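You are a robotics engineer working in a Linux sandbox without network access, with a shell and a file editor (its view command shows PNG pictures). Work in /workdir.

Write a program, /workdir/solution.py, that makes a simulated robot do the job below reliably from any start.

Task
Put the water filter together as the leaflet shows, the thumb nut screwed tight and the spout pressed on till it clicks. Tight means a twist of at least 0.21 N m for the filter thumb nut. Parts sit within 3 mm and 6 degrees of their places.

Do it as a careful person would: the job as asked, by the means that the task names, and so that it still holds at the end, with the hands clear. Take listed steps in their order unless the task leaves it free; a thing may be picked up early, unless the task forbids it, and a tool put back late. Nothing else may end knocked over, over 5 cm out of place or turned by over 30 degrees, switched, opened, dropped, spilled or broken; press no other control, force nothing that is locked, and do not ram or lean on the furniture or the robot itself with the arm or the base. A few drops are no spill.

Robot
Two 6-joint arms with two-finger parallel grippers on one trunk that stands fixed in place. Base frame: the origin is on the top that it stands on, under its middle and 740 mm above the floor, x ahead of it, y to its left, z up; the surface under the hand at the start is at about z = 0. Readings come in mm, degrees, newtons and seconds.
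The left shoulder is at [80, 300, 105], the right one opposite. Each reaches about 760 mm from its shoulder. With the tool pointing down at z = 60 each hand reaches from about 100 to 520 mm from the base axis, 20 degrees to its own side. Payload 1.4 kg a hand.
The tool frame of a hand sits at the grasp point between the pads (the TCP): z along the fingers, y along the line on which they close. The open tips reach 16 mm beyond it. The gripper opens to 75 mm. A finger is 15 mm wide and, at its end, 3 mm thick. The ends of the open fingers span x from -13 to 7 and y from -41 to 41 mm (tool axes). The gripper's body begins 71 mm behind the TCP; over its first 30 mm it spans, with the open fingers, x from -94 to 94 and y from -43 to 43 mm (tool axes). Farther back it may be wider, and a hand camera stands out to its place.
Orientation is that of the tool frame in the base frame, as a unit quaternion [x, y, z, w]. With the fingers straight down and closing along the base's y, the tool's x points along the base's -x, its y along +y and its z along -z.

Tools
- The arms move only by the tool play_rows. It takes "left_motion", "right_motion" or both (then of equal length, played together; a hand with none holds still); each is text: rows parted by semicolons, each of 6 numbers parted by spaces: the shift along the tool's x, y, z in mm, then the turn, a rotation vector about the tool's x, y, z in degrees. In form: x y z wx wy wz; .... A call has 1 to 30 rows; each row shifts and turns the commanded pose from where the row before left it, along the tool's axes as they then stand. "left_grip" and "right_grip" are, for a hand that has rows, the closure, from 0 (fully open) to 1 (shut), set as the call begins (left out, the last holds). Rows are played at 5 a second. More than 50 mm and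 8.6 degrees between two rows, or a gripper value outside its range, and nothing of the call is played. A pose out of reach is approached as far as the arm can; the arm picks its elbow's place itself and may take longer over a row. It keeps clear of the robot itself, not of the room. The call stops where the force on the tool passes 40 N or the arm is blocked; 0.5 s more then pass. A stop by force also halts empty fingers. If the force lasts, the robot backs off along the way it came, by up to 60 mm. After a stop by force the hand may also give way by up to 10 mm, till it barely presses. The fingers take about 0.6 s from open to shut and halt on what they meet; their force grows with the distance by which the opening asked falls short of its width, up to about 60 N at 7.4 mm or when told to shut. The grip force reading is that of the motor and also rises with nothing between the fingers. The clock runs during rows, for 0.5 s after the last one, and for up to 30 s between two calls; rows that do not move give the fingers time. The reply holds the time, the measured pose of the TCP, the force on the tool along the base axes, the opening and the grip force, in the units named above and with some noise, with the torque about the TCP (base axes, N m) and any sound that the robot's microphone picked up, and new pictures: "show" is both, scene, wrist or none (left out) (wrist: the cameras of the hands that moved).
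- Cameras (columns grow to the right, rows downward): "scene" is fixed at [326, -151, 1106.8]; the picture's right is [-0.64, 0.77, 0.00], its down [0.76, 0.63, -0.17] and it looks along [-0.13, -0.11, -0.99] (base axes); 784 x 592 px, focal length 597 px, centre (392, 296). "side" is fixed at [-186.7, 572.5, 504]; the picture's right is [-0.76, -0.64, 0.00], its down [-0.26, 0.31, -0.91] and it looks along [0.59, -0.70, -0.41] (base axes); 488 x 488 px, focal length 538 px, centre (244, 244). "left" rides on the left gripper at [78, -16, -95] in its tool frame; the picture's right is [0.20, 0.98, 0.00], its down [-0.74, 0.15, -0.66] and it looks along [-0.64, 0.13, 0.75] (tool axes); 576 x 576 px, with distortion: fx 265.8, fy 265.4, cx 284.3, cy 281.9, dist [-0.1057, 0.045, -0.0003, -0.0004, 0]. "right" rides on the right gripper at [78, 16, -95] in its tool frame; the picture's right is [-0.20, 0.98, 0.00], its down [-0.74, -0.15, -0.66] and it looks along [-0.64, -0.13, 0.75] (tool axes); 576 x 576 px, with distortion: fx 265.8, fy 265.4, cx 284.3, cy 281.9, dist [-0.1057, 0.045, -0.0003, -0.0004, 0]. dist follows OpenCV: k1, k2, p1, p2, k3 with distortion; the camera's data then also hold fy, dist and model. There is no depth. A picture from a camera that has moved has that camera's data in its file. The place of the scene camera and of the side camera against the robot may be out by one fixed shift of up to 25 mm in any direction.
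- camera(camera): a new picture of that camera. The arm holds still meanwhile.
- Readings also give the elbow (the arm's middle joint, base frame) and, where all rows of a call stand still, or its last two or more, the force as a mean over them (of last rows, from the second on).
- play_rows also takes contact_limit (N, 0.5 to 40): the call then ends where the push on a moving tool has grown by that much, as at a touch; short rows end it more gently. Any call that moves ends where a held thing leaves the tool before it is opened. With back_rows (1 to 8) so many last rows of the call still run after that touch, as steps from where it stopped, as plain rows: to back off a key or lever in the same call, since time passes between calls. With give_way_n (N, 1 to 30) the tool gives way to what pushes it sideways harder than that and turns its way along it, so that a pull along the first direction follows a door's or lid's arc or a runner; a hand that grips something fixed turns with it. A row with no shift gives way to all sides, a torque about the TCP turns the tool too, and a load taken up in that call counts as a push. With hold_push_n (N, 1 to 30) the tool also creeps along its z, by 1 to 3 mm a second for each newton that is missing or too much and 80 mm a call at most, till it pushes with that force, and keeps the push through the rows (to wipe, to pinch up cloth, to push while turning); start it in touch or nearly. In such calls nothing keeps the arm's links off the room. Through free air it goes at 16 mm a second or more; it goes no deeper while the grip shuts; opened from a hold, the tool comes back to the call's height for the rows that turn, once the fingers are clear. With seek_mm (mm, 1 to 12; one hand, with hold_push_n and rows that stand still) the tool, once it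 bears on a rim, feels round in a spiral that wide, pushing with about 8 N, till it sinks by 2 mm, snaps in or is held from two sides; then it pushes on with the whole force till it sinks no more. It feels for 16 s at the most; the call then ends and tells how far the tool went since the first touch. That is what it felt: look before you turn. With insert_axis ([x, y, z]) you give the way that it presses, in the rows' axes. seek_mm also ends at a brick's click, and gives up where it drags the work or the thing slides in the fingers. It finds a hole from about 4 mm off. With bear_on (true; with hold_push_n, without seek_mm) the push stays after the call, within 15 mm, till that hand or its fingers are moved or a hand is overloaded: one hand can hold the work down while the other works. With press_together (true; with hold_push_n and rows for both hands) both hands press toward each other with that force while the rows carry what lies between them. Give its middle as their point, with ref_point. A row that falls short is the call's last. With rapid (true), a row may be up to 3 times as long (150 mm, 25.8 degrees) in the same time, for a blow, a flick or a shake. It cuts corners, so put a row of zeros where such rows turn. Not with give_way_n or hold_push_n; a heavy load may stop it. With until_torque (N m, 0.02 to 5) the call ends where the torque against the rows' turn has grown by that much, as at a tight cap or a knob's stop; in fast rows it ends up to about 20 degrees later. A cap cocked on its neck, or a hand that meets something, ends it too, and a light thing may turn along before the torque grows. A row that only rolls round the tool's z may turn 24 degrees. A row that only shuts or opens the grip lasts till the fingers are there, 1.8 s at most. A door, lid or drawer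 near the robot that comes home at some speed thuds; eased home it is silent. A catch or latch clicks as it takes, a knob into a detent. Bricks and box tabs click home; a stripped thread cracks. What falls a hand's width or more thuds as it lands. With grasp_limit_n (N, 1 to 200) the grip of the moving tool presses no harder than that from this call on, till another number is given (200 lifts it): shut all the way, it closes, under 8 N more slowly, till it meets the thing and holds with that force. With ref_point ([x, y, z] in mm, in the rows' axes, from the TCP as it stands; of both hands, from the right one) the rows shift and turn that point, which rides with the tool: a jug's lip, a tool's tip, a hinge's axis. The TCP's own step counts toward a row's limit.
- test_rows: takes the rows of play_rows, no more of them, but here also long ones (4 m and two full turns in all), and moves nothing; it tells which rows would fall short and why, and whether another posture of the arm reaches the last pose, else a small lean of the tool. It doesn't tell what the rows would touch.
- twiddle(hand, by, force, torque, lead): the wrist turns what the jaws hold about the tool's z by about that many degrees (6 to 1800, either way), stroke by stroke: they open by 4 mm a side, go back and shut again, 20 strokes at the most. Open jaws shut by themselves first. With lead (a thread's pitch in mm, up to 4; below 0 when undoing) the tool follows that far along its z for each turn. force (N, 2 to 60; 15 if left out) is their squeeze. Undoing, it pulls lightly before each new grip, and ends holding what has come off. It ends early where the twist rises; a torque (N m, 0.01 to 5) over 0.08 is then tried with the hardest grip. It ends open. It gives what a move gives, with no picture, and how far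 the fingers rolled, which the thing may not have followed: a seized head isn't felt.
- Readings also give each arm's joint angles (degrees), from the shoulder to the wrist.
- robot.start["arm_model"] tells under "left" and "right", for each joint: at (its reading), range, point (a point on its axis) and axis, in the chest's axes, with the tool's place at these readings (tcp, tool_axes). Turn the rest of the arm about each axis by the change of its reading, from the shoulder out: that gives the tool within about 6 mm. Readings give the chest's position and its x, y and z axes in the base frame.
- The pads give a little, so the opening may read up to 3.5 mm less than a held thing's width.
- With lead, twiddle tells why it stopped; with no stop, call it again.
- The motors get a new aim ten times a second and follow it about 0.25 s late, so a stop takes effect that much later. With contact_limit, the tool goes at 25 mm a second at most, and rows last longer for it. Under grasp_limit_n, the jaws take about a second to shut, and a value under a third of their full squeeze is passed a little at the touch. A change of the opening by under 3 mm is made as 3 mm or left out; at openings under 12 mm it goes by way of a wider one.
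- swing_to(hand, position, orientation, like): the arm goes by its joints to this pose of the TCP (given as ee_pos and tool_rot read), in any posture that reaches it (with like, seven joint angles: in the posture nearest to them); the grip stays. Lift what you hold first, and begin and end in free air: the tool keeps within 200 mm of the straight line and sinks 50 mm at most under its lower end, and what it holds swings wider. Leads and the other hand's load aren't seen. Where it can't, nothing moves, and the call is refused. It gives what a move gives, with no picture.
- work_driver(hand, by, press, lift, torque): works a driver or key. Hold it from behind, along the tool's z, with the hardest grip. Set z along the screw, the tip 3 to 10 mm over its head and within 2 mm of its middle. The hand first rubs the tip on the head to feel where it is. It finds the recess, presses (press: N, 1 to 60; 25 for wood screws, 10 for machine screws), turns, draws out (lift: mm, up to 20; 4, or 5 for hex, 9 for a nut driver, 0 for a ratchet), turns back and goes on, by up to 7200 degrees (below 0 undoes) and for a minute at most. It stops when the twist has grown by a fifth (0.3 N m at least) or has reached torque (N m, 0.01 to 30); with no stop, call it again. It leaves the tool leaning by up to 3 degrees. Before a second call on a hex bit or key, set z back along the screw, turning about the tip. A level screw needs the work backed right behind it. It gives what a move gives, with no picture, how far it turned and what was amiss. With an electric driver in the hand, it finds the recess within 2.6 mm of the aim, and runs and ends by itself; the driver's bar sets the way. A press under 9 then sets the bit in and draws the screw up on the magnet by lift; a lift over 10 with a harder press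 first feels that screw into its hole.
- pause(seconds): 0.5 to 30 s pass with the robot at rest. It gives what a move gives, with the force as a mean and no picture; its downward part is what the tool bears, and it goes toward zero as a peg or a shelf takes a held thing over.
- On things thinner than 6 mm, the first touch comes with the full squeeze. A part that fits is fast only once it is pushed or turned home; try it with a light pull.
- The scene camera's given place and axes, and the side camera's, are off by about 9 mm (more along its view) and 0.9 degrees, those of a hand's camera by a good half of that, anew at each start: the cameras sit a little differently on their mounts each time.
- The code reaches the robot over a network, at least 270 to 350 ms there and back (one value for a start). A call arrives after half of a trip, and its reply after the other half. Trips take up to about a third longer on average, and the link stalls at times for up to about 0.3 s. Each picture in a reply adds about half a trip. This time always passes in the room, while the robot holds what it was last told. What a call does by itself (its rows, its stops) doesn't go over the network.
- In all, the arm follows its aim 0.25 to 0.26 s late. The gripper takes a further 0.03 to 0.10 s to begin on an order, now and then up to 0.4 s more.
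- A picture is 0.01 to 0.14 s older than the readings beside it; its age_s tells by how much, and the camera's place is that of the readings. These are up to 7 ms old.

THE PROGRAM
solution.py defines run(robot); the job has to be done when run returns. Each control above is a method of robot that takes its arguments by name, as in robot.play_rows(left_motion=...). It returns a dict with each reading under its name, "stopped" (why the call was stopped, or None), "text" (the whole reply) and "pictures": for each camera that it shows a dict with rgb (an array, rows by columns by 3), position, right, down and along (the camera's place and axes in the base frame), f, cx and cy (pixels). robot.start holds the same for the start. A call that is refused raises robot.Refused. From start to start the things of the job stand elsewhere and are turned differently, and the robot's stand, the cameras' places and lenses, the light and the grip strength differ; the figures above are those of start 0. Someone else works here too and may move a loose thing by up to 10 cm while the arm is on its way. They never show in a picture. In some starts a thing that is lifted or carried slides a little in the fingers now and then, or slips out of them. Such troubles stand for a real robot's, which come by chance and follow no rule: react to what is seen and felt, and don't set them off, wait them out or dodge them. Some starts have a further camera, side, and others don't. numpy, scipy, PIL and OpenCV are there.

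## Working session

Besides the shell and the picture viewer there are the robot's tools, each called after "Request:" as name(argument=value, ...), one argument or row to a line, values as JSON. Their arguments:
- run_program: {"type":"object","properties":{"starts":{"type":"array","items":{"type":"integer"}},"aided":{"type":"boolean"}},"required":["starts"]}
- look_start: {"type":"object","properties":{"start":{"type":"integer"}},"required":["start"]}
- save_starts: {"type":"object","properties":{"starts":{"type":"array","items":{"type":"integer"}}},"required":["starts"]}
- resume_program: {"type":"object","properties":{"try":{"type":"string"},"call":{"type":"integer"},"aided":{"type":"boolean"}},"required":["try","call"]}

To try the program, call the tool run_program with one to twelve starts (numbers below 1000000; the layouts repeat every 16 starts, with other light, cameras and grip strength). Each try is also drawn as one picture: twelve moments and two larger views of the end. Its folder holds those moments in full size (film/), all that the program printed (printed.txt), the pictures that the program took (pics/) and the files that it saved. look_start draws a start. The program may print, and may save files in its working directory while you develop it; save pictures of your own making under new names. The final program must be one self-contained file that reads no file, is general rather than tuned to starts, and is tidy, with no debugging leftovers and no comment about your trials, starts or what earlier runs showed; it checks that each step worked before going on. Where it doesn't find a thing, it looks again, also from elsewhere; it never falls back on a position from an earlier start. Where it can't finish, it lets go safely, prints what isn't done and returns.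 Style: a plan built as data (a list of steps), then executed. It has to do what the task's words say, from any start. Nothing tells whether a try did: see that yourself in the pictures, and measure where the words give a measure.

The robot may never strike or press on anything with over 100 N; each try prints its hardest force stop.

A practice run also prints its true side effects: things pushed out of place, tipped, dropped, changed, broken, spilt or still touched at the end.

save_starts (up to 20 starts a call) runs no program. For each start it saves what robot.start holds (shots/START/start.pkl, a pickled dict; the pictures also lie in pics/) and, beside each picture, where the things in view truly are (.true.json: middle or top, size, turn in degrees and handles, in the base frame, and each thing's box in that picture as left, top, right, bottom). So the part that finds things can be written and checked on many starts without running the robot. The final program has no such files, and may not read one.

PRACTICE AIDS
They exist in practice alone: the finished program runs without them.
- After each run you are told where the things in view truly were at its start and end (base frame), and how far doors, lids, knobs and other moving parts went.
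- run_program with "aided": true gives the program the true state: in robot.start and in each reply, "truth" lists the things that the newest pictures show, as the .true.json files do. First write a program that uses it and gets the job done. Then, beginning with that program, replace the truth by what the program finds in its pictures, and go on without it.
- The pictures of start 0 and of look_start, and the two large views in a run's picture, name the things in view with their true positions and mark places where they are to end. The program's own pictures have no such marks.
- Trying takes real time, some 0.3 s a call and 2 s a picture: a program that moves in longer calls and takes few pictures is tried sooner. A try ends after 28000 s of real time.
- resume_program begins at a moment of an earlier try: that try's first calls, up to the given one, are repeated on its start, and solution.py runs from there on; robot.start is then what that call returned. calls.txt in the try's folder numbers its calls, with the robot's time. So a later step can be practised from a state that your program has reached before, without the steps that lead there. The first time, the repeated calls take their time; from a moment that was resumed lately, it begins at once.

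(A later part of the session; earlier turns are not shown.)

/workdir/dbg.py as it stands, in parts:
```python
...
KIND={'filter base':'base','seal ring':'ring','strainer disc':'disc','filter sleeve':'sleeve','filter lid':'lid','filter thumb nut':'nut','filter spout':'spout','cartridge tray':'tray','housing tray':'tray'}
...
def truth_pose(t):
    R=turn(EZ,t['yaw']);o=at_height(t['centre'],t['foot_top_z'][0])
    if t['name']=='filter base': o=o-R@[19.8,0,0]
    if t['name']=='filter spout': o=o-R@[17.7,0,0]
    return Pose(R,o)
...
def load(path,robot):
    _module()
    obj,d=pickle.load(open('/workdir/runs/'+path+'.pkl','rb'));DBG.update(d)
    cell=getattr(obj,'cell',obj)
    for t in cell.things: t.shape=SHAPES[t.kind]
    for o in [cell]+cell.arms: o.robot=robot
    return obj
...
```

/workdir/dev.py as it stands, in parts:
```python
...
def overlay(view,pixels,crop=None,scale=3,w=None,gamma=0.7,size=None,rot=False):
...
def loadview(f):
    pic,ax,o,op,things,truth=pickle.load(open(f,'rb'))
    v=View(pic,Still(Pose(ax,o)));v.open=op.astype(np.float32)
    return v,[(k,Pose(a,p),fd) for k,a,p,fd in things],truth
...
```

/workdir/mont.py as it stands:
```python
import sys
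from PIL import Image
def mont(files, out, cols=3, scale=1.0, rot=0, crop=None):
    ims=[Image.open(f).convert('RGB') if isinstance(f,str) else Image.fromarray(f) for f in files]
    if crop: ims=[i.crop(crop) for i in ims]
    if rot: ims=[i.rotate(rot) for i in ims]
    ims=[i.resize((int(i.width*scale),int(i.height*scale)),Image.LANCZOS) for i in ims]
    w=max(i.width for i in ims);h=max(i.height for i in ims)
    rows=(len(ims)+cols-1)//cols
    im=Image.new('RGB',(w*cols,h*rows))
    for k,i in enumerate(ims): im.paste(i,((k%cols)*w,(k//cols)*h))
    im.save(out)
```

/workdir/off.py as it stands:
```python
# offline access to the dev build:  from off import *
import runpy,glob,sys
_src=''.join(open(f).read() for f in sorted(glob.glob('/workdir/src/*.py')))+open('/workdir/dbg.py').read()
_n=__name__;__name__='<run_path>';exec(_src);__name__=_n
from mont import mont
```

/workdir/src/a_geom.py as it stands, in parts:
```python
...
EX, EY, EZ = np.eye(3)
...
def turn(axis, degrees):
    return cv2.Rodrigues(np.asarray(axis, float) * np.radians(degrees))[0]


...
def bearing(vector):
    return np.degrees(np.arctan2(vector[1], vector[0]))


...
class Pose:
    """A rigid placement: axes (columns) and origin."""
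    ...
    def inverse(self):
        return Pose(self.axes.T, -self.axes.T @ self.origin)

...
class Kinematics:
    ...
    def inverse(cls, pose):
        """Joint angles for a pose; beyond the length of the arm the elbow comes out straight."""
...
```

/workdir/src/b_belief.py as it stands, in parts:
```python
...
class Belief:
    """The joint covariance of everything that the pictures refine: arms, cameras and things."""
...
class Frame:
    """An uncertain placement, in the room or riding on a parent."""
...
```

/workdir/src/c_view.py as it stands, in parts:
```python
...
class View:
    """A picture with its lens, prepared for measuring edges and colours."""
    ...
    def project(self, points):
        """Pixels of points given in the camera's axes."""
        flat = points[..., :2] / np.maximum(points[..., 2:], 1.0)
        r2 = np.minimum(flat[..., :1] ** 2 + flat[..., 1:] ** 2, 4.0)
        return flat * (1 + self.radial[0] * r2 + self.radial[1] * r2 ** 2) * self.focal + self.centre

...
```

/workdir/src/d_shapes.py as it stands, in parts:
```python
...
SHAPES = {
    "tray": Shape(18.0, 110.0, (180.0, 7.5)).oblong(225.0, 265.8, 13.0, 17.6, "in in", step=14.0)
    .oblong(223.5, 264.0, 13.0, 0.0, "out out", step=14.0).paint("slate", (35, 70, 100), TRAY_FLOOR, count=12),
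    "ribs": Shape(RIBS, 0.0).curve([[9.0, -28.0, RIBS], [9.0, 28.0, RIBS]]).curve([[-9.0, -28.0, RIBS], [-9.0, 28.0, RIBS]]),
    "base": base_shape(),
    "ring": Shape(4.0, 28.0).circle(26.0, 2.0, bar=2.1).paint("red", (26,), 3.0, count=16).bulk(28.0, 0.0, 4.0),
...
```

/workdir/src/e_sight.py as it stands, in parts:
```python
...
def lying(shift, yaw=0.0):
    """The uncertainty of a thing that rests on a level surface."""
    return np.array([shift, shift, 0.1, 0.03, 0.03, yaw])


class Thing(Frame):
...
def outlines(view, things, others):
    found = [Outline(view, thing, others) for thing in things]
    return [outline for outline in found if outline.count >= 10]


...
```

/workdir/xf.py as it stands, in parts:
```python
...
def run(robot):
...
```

View /workdir/v/a.png

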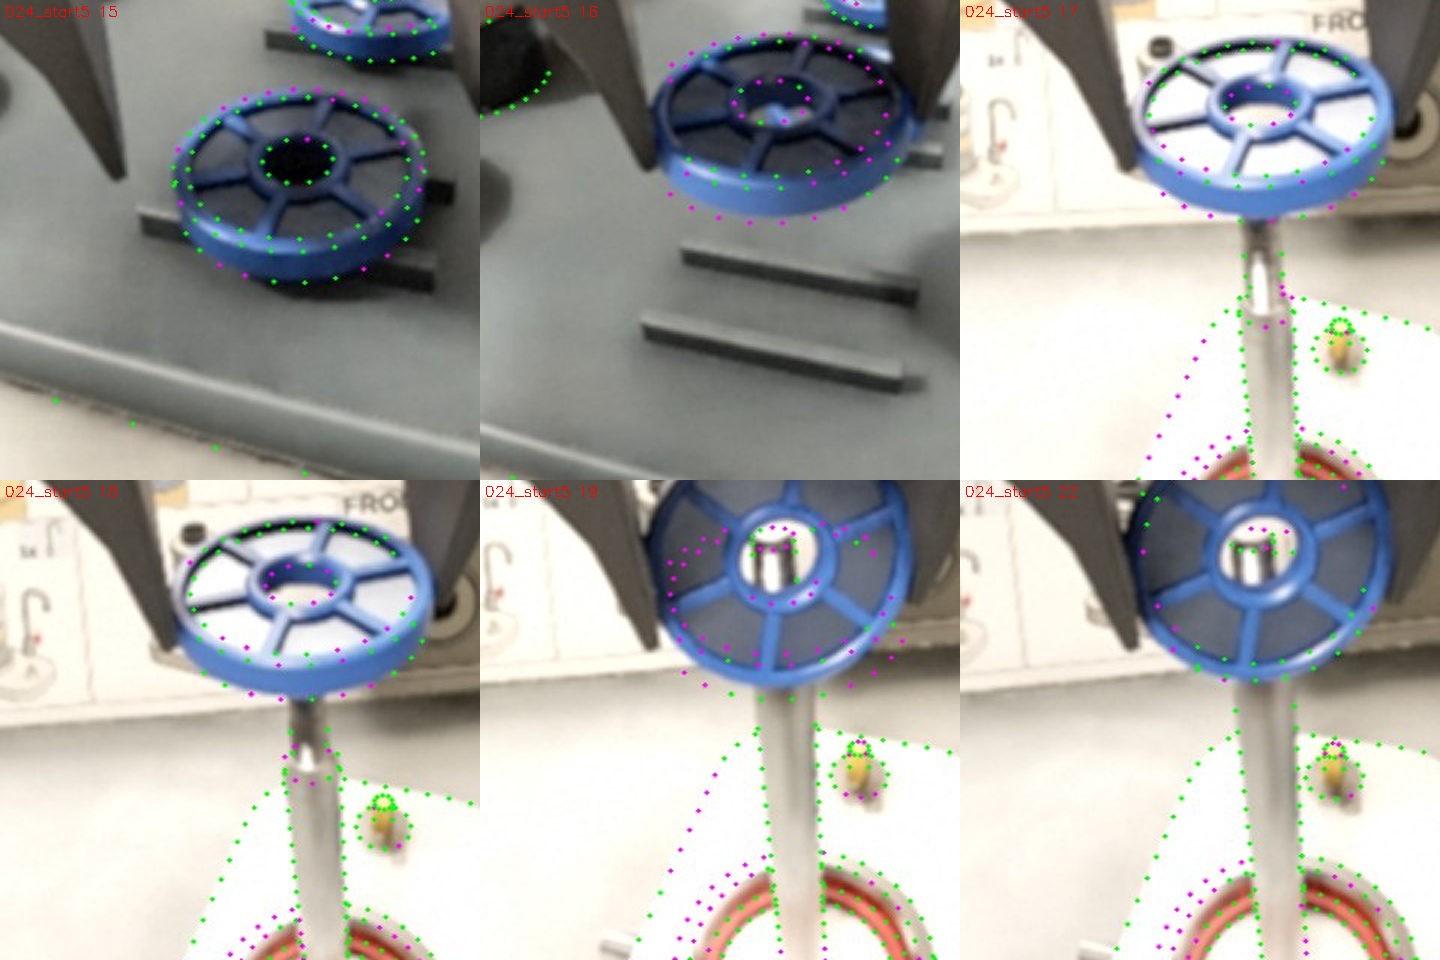

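```bash
cd /workdir && cat > t8.py <<'EOF'
from off import *
import sys
def errs(run):
    for f in sorted(glob.glob('runs/%s/v*.pkl'%run)):
        pic,ax,o,op,things,truth=pickle.load(open(f,'rb'))
        base=[Pose(a,p) for k,a,p,_ in things if k=='base']
        tb=[t for t in truth if t['name']=='filter base']
        if not base or not tb: continue
        base=base[0];tb=truth_pose(tb[0])
        for k,a,p,fd in things:
            if k in('base','ribs','tray'): continue
            d=p-base.origin
            if d[2]>160.5 and np.linalg.norm(d[:2])<15:
                c=[t for t in truth if KIND.get(t['name'],t['name'])==k]
                H=SHAPES[k].height
                t=min(c,key=lambda t:np.linalg.norm(np.array(t['centre'])-p))
                mid=p+a[:,2]*H/2-base.origin;tm=np.array(t['centre'])-tb.origin
                R=turn(EZ,bearing(p-o)).T
                print(run[-7:],f[-7:-4],'%-8s'%k[:8],int(fd),'z %.0f'%d[2],'err',np.round(R@(mid-tm),1),'true',np.round(R@tm,1)[:2],'tilt',np.round(R[:2,:2]@np.degrees(a[:2,2]),1),'th %.1f'%(t['foot_top_z'][1]-t['foot_top_z'][0]))
for r in sys.argv[1:]: errs(r)
EOF
python3 t8.py 023_start0 024_start3 024_start4 024_start5 024_start7 | grep -v sleeve; python3 - <<'EOF'
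import pickle
t=pickle.load(open('/workdir/runs/024_start5/v018.pkl','rb'))[5]
print([x for x in t if 'disc' in x['name']][0])
EOF
```

```text
_start0 010 ring     1 z 188 err [-1.8  0.2  3.6] true [-0.5 -0.8] tilt [-0.5  1.9] th 11.0
_start0 011 ring     1 z 167 err [-1.6 -0.3  3.6] true [ 1.5 -0.6] tilt [ 0.2 -1.3] th 6.0
_start0 016 disc     1 z 183 err [ 2.  -0.9  1.2] true [-2.1  3.4] tilt [-2.1 -1.3] th 9.0
_start0 017 disc     1 z 170 err [ 1.2 -0.2  1. ] true [-1.2  0.5] tilt [ 1.4 -0.2] th 10.0
_start0 022 carbon c 1 z 186 err [ 1.6 -0.4  1.3] true [-3.3 -0.3] tilt [-1.3 -0.3] th 31.0
_start0 023 carbon c 1 z 168 err [ 1.7 -0.1  1. ] true [-2.3 -0.4] tilt [-0.3 -0. ] th 30.0
_start0 028 disc     1 z 184 err [ 1.8 -0.3  0.7] true [-1.1  1.5] tilt [-1.9 -0.7] th 8.0
_start0 029 disc     1 z 168 err [ 1.2 -0.6  0.8] true [-1.2  0.5] tilt [-0.8 -0.1] th 7.0
_start0 034 resin ca 1 z 183 err [ 1.3 -0.3  1.1] true [-4.   1.8] tilt [-1.  -0.3] th 32.0
_start0 035 resin ca 1 z 168 err [ 0.7 -0.8  1.4] true [0.9 1.3] tilt [2.1 1. ] th 32.0
_start0 040 disc     0 z 184 err [0.1 0.  0.8] true [-0.1  1.4] tilt [-0.5 -0.3] th 8.0
_start0 041 disc     1 z 168 err [ 4.8 -0.3 -2.8] true [-4.1  0.9] tilt [ 0.2 -0.1] th 9.0
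_start0 046 mineral  1 z 187 err [ 0.8 -0.   0.9] true [-1.   1.5] tilt [-1.5 -0.5] th 32.0
_start0 047 mineral  1 z 168 err [ 1.1 -0.8  1.1] true [-2.1  0.7] tilt [-0.7  0.6] th 31.0
_start0 058 lid      1 z 185 err [ 2.3 -0.1 -0.4] true [-2.4 -2.4] tilt [-0.6  0.2] th 17.0
_start0 059 lid      1 z 171 err [ 2.8 -0.5 -0.4] true [-1.2  0.4] tilt [ 0.1 -0.8] th 17.0
_start0 064 nut      1 z 186 err [ 0.9 -0.4  0.1] true [ 0.7 -0.6] tilt [-1.2  0.4] th 21.0
_start0 065 nut      1 z 168 err [ 1.3 -0.   0. ] true [-0.2  0.4] tilt [-0.  0.] th 20.0
_start3 016 ring     1 z 181 err [0.6 1.6 0.4] true [-0.1 -1.3] tilt [ 0.6 -0. ] th 6.0
_start3 017 ring     1 z 169 err [0.3 1.6 0.8] true [-1.1 -1.1] tilt [ 0.6 -0.6] th 6.0
_start3 022 disc     1 z 178 err [ 0.4  0.5 -0.8] true [ 0.3 -0.2] tilt [ 0.8 -0.6] th 8.0
_start3 023 disc     1 z 171 err [ 1.3  0.3 -0.7] true [ 0.3 -0.2] tilt [ 0.9 -0.6] th 8.0
_start3 028 carbon c 1 z 184 err [1.9 0.2 0.3] true [-1.5 -0.4] tilt [-0.3  0.5] th 31.0
_start3 029 carbon c 1 z 169 err [1.1 0.3 1.1] true [-1.5 -0.4] tilt [1.  0.8] th 31.0
_start3 034 disc     1 z 181 err [ 0.2 -0.   1.1] true [-2.2  1.7] tilt [ 1.  -0.4] th 8.0
_start3 035 disc     1 z 171 err [ 0.3  0.9 -0.1] true [ 3.1 -0.7] tilt [0.4 0.4] th 9.0
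_start3 040 resin ca 1 z 187 err [0.4 0.6 1.8] true [-1.5 -0.4] tilt [0.1 0.2] th 31.0
_start3 041 resin ca 1 z 169 err [ 0.6 -0.1  1.1] true [-1.5 -0.3] tilt [1.5 0.8] th 31.0
_start3 046 disc     1 z 189 err [ 0.3 -0.1  1.3] true [ 0.7 -2.5] tilt [-1.   0.4] th 10.0
_start3 047 disc     1 z 167 err [-0.6 -0.5  2.1] true [-0.8  0.3] tilt [ 2.3 -0. ] th 8.0
_start3 052 mineral  1 z 182 err [0.2 0.4 1.2] true [-3.2  3.5] tilt [-1.1 -0.2] th 33.0
_start3 053 mineral  1 z 170 err [0.1 0.4 1. ] true [2. 1.] tilt [-1.6 -0.1] th 33.0
_start4 013 ring     1 z 186 err [ 2.2 -0.3  1. ] true [-3.6 -2.3] tilt [-0.4 -0.6] th 7.0
_start4 014 ring     1 z 169 err [ 1.6 -0.8  1.5] true [-0.6  0.3] tilt [ 0.2 -0.5] th 6.0
_start4 019 disc     1 z 184 err [ 2.1 -0.7 -0. ] true [-2.   2.8] tilt [-0.4 -1.2] th 7.0
_start4 020 disc     0 z 169 err [ 1.6 -0.1 -0.8] true [-1.2  0.7] tilt [ 0.5 -0.7] th 9.0
_start4 025 carbon c 1 z 188 err [ 1.5 -0.1  1. ] true [-4.2  1. ] tilt [-1.9 -0.3] th 32.0
_start4 026 carbon c 1 z 169 err [ 2.1 -0.9  0.6] true [-3.2  0.9] tilt [-0.6  0.4] th 30.0
_start4 031 disc     0 z 186 err [ 1.1 -0.6  0.3] true [-3.   2.9] tilt [-0.4 -0.4] th 8.0
_start4 032 disc     1 z 169 err [ 3.4 -0.5 -2.3] true [-5.   2.2] tilt [ 0.4 -0.2] th 8.0
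_start4 037 resin ca 1 z 184 err [ 1.1 -0.5  1. ] true [-2.2  0.8] tilt [-2.  -0.4] th 32.0
_start4 038 resin ca 1 z 168 err [ 0.3 -0.5  1.1] true [0.9 1.6] tilt [2.1 0. ] th 32.0
_start4 043 disc     0 z 185 err [ 0.9 -0.1  0.1] true [-4.   2.2] tilt [-0.4 -0.5] th 8.0
_start4 044 disc     0 z 171 err [ 3.4 -0.9 -2.9] true [-3.1  1.2] tilt [1.4 0.4] th 8.0
_start4 054 mineral  1 z 184 err [-0.4  0.4  1. ] true [-1.1  1.4] tilt [-0.7  0. ] th 31.0
_start4 055 mineral  1 z 169 err [-0.5  1.1  1.7] true [-0.4 -0.7] tilt [0.4 1.1] th 31.0
_start5 011 ring     1 z 186 err [-0.2  0.1  2.7] true [-2.2  0.5] tilt [-0.3  1.4] th 9.0
_start5 012 ring     1 z 170 err [0.1 0.6 2. ] true [ 0.9 -1.4] tilt [-0.2  1.2] th 7.0
_start5 017 disc     1 z 177 err [ 4.6  1.  -2.6] true [-2.4 -1.8] tilt [ 1.7 -0.4] th 8.0
_start5 018 disc     1 z 172 err [ 5.4  0.9 -2.9] true [-5.4 -0.9] tilt [-0.1 -1.2] th 8.0
_start7 018 ring     1 z 182 err [-1.4 -0.9  1.7] true [1.5 5.1] tilt [ 0.4 -0.1] th 4.0
_start7 019 ring     1 z 169 err [-0.8 -0.1  1. ] true [0.6 1.1] tilt [1.2 1.1] th 6.0
_start7 024 disc     1 z 189 err [-0.2  0.4 -0.1] true [ 1.2 -1.1] tilt [-0.8  0.5] th 8.0
_start7 025 disc     1 z 169 err [0.7 0.8 0.2] true [-6.6 -0. ] tilt [ 1.8 -0.1] th 9.0
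_start7 030 carbon c 1 z 185 err [ 1.5 -0.6  1.2] true [0.4 0.1] tilt [-1.5  0.1] th 31.0
_start7 031 carbon c 1 z 169 err [ 1.5 -0.9  0.7] true [-2.4  0.6] tilt [0.3 0.3] th 31.0
_start7 038 disc     1 z 191 err [0.8 1.5 0.9] true [-1.7 -0.9] tilt [-1.   0.2] th 10.0
_start7 039 disc     1 z 171 err [0.8 1.5 0.4] true [-0.3 -1.1] tilt [-0.2  0.2] th 9.0
_start7 044 resin ca 1 z 180 err [ 1.1 -0.6  0.8] true [-11.    0.5] tilt [1.5 0.5] th 31.0
_start7 045 resin ca 1 z 164 err [ 0.6 -1.   1.2] true [-10.4  -0.1] tilt [-4.2  0.2] th 35.0
_start7 050 resin ca 1 z 180 err [ 1.  -1.   1.6] true [-11.6   1.6] tilt [ 1.8 -0.2] th 32.0
_start7 057 disc     1 z 182 err [ 1.5 -1.3 -0.6] true [-1.3  6.2] tilt [ 0.2 -0. ] th 8.0
_start7 064 mineral  1 z 180 err [ 1.3 -0.8 -0.1] true [-6.6  5.1] tilt [0.4 0.2] th 31.0
{'name': 'strainer disc', 'centre': [276.0, -256.0, 178.0], 'size': [44.0, 44.0, 7.0], 'yaw': -19.0, 'tilt': 2, 'foot_top_z': [174.0, 182.0]}
```

```bash
cd /workdir && cat > t9.py <<'EOF'
from dev import *
items=[('024_start5',18),('024_start4',44),('024_start4',32),('023_start0',41),('024_start3',35),('024_start7',39)]
ims=[]
for r,n in items:
    v,T,_=loadview('runs/%s/v%03d.pkl'%(r,n))
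    c=sorted([p for k,p,_ in T if k=='disc'],key=lambda p:np.linalg.norm(p.origin-v.eye.origin))[0]
    px=v.project(v.eye.inverse()(c([[0,0,0]])))[0]
    ims.append(overlay(v,px[None][:0],np.r_[px-[55,50],px+[55,38]],size=640,rot=True,gamma=0.9))
mont(ims,'v/a.png',3)
EOF
python3 t9.py
```

```text
(no output)
```

View /workdir/v/a.png

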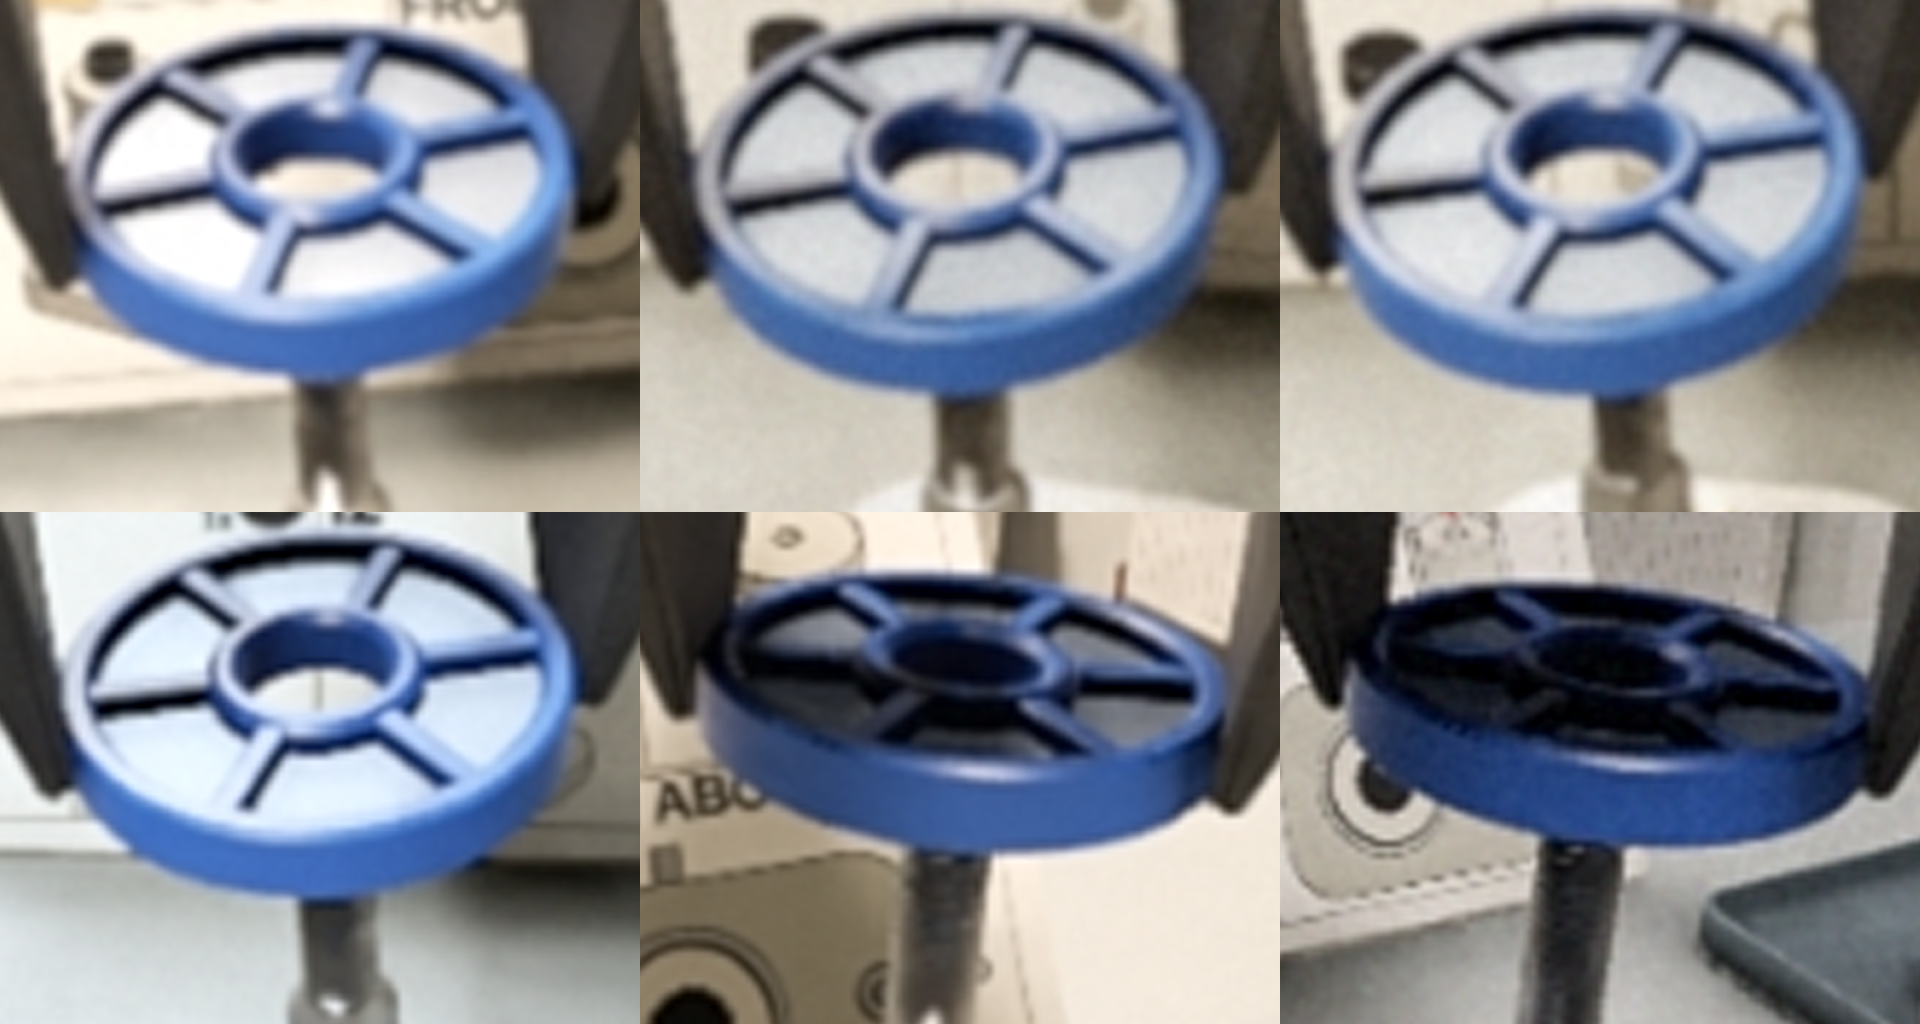

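```bash
cd /workdir && cat > t10.py <<'EOF'
from off import *
from dev import overlay
import sys
def rebuild(f,sd_cam=(1.5,.4),sd_thing=.4,use_truth=True):
    pic,ax,o,op,things,truth=pickle.load(open(f,'rb'))
    b=Belief();T=[]
    pairs=[]
    for k,a,p,fd in things:
        c=[t for t in truth if KIND.get(t['name'],t['name'])==k and 'foot_top_z' in t]
        if k=='ribs' or not c: continue
        t=min(c,key=lambda t:np.linalg.norm(truth_pose(t).origin-p))
        tp=truth_pose(t)
        if np.linalg.norm(tp.origin-p)>25: continue
        pairs.append((k,Pose(a,p),fd,t,tp))
    near=[x for x in pairs if x[2] and x[1].origin[2]<150]
    if not near: return None
    base=[x for x in near if x[0]=='base']
    off=(base[0][4].origin-base[0][1].origin) if base else np.mean([x[4].origin-x[1].origin for x in near],0)
    off[2]=0
    cam=Frame(b,Pose(ax,o+off),[sd_cam[0]]*3+[sd_cam[1]]*3)
    v=View(pic,cam);v.open=op.astype(np.float32)
    for k,pose,fd,t,tp in pairs:
        held=np.linalg.norm(pose.origin-o)<175 and pose.origin[2]>160.5
        pose=Pose(pose.axes,pose.origin+off)
        th=Thing(b,k,pose,[1.5,1.5,1.5,2,2,0] if held else lying(1.0,.5*SHAPES[k].turned));th.t,th.tp,th.held,th.was=t,tp,held,fd
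        T.append(th)
    return b,v,T
if __name__=='__main__':
    ims=[]
    for r,n in [('023_start0',22),('024_start4',25),('024_start3',28),('024_start7',30),('023_start0',64),('023_start0',58)]:
        b,v,T=rebuild('runs/%s/v%03d.pkl'%(r,n))
        base=[t for t in T if t.kind=='base'][0]
        px=v.project(v.eye.inverse()(base.pose([[0,0,168]])))[0]
        L=outlines(v,T,T);P=np.vstack([l.pixels for l in L])
        ims.append(overlay(v,P,np.r_[px-[62,75],px+[62,85]],size=620,rot=True,gamma=0.7))
    mont(ims,'v/a.png',3)
EOF
python3 t10.py
```

```text
(no output)
```

View /workdir/v/a.png

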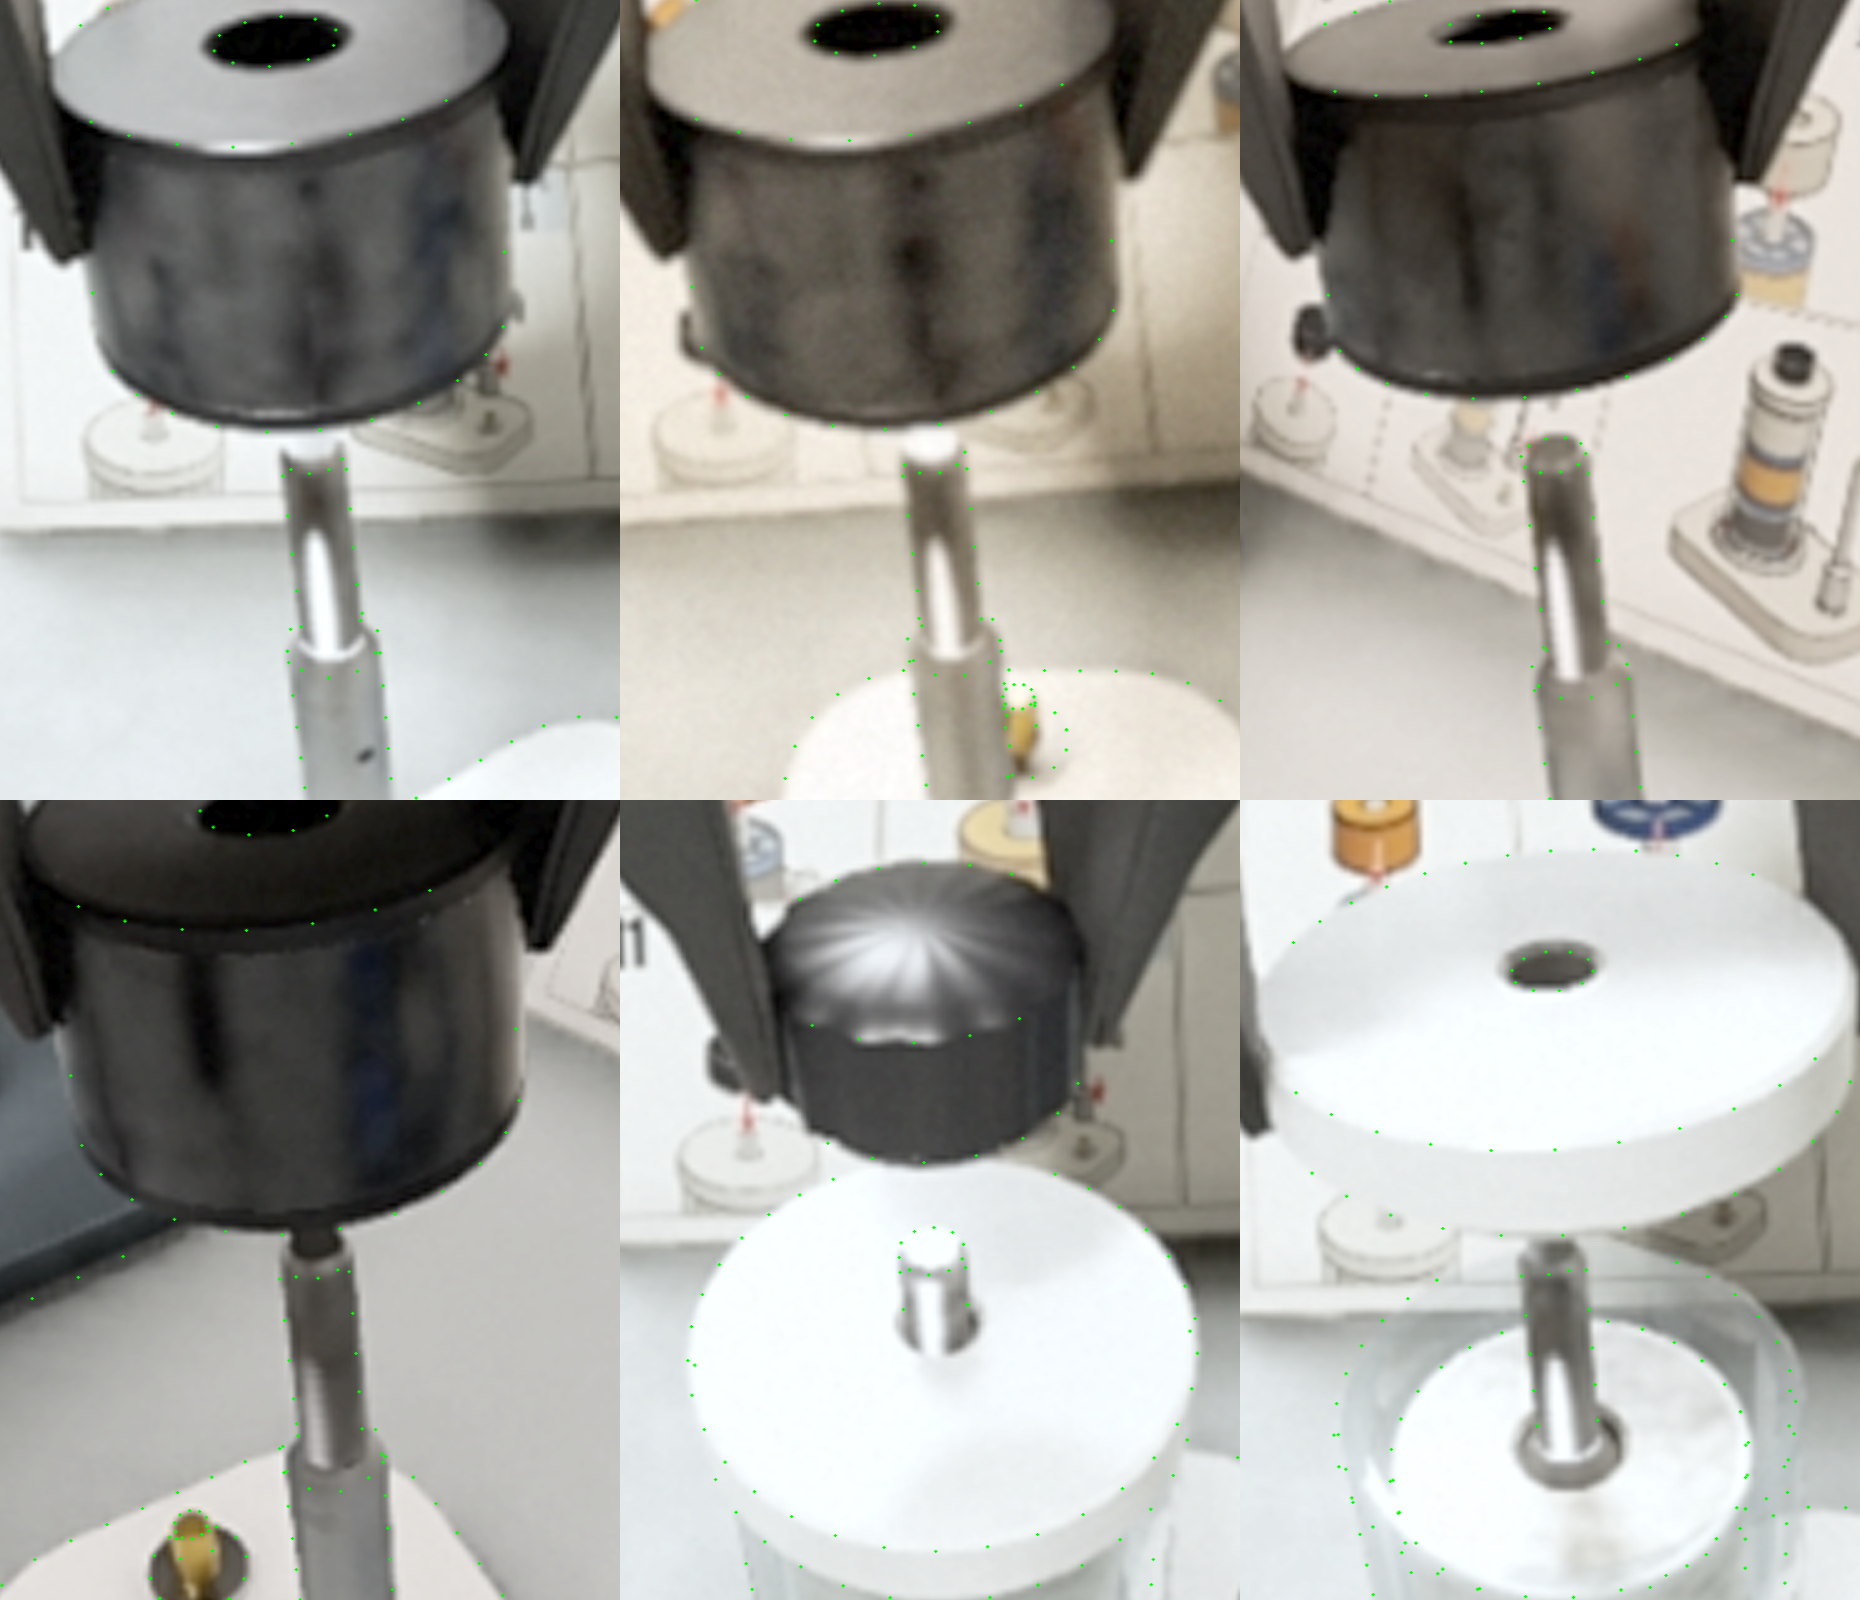

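```bash
cd /workdir && cat bund2.py | head -90
```

```text
from bund import *
import dims
data=load()
for d,c in zip(data,pickle.load(open('cams.pkl','rb'))): d['cam']=Pose(c['axes'],c['origin'])
if os.path.exists('D.pkl'): D.update(pickle.load(open('D.pkl','rb')))
else: D.update(hh=15,ph=20,ch=29,uh=15)
fixed=['cr','rh','pl','gr','sr']
keys=[k for k in D if k not in fixed]
allk={}
def tkey(d,t): return (d['run'],t['name'],tuple(t['centre']),t['yaw'])
delta={}
import bund
def place2(t,D):
    p=place(t,D);return p.nudged(t.get('dx',np.zeros(6)))
bund.place=place2
for d in data:
    d['truth']=[allk.setdefault(tkey(d,t),dict(t,dx=np.zeros(6))) for t in d['truth']]
TK={id(t):i for i,t in enumerate(allk.values())}
nk=len(keys);n=nk+3*len(TK)
for spread in eval(sys.argv[1]):
    S=shapes(D);Sd=[shapes(dict(D,**{k:D[k]+1e-3})) for k in keys]
    H=np.zeros((n,n));b=np.zeros(n);keep=[]
    for d in data:
        d['cam'],r=refine(d,d['cam'],S,D,(spread,))
        r=rows(d,d['cam'],S,D,spread);d['r']=r
        if r is None: continue
        d['good']=np.mean((r['w']>0.4)&(np.abs(r['off'])<1))
        if d['good']<0.5 or len(r['w'])<100: continue
        tl=[t for t in d['truth'] if t['name'] in S]
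        Jx=np.zeros((len(r['w']),n));a=0
        for k,idx,W,T,nm in r['o']:
            sl=slice(a,a+len(idx));a+=len(idx);s,p,_=r['things'][k];t=tl[k]
            for j,kk in enumerate(keys):
                s2=Sd[j][nm]
                if s2.pieces.shape!=s.pieces.shape or (np.array_equal(s2.pieces,s.pieces)and kk not in('rx','sx')): continue
                p2=place2(t,dict(D,**{kk:D[kk]+1e-3}))
                W2=p2(s2.facing(p2.inverse()(d['cam'].origin))[0][idx])
                Jx[sl,j]=np.sum(r['G'][sl]*(W2-W),1)/1e-3
            c=nk+3*TK[id(t)]
            Jx[sl,c:c+2]=r['G'][sl,:2];Jx[sl,c+2]=np.cross(W-p.origin,r['G'][sl])[:,2]*np.pi/180
        w=r['w']/(1+(r['off']/spread)**2)
        Jc=r['J'];Hc=Jc.T@(Jc*w[:,None])+np.eye(6)*.01;B=Jx.T@(Jc*w[:,None]);K=B@np.linalg.inv(Hc)
        H+=Jx.T@(Jx*w[:,None])-K@B.T;b+=Jx.T@(w*r['off'])-K@(Jc.T@(w*r['off']))
    pr=np.r_[np.full(nk,1/2.**2),np.full(n-nk,30/0.3**2/10)]
    b[nk:]-=pr[nk:]*np.concatenate([t['dx'][[0,1,5]] for t in allk.values()])
    x=np.linalg.solve(H+np.diag(pr),b)*1.3
    for j,k in enumerate(keys): D[k]+=x[j]
    for i,t in enumerate(allk.values()): t['dx'][[0,1,5]]+=x[nk+3*i:nk+3*i+3]
    print(spread,np.mean([d.get('good',0) for d in data]))
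print({k:round(float(v),2) for k,v in D.items()})
pickle.dump(dict(D),open('D.pkl','wb'))
pickle.dump([d['cam'].__dict__ for d in data],open('cams.pkl','wb'))
pickle.dump([dict(run=d['run'],i=d['i'],side=d['side'],tag=d['tag'],q=d['q'],cq=d['cq'],M=d['M'].__dict__,cam=d['cam'].__dict__,good=d.get('good',0),
   H=None if d['r'] is None else d['r']['J'].T@(d['r']['J']*(d['r']['w']/(1+d['r']['off']**2))[:,None])) for d in data],open('poses.pkl','wb'))
ims=[]
for i,nm in ((7,'filter base'),(15,'filter base'),(27,'filter base'),(139,'filter spout'),(149,'filter thumb nut'),(145,'filter lid'),(162,'strainer disc'),(41,'filter sleeve')):
    r=data[i]['r'];a=0
    for k,idx,W,T,n_ in r['o']:
        sl=slice(a,a+len(idx));a+=len(idx)
        if n_==nm: ims.append(overlay(data[i]['view'],r['px'][sl],size=460,w=(r['w']*(np.abs(r['off'])<1))[sl],rot=True));break
mont(ims,'v/a.png',cols=4)
```

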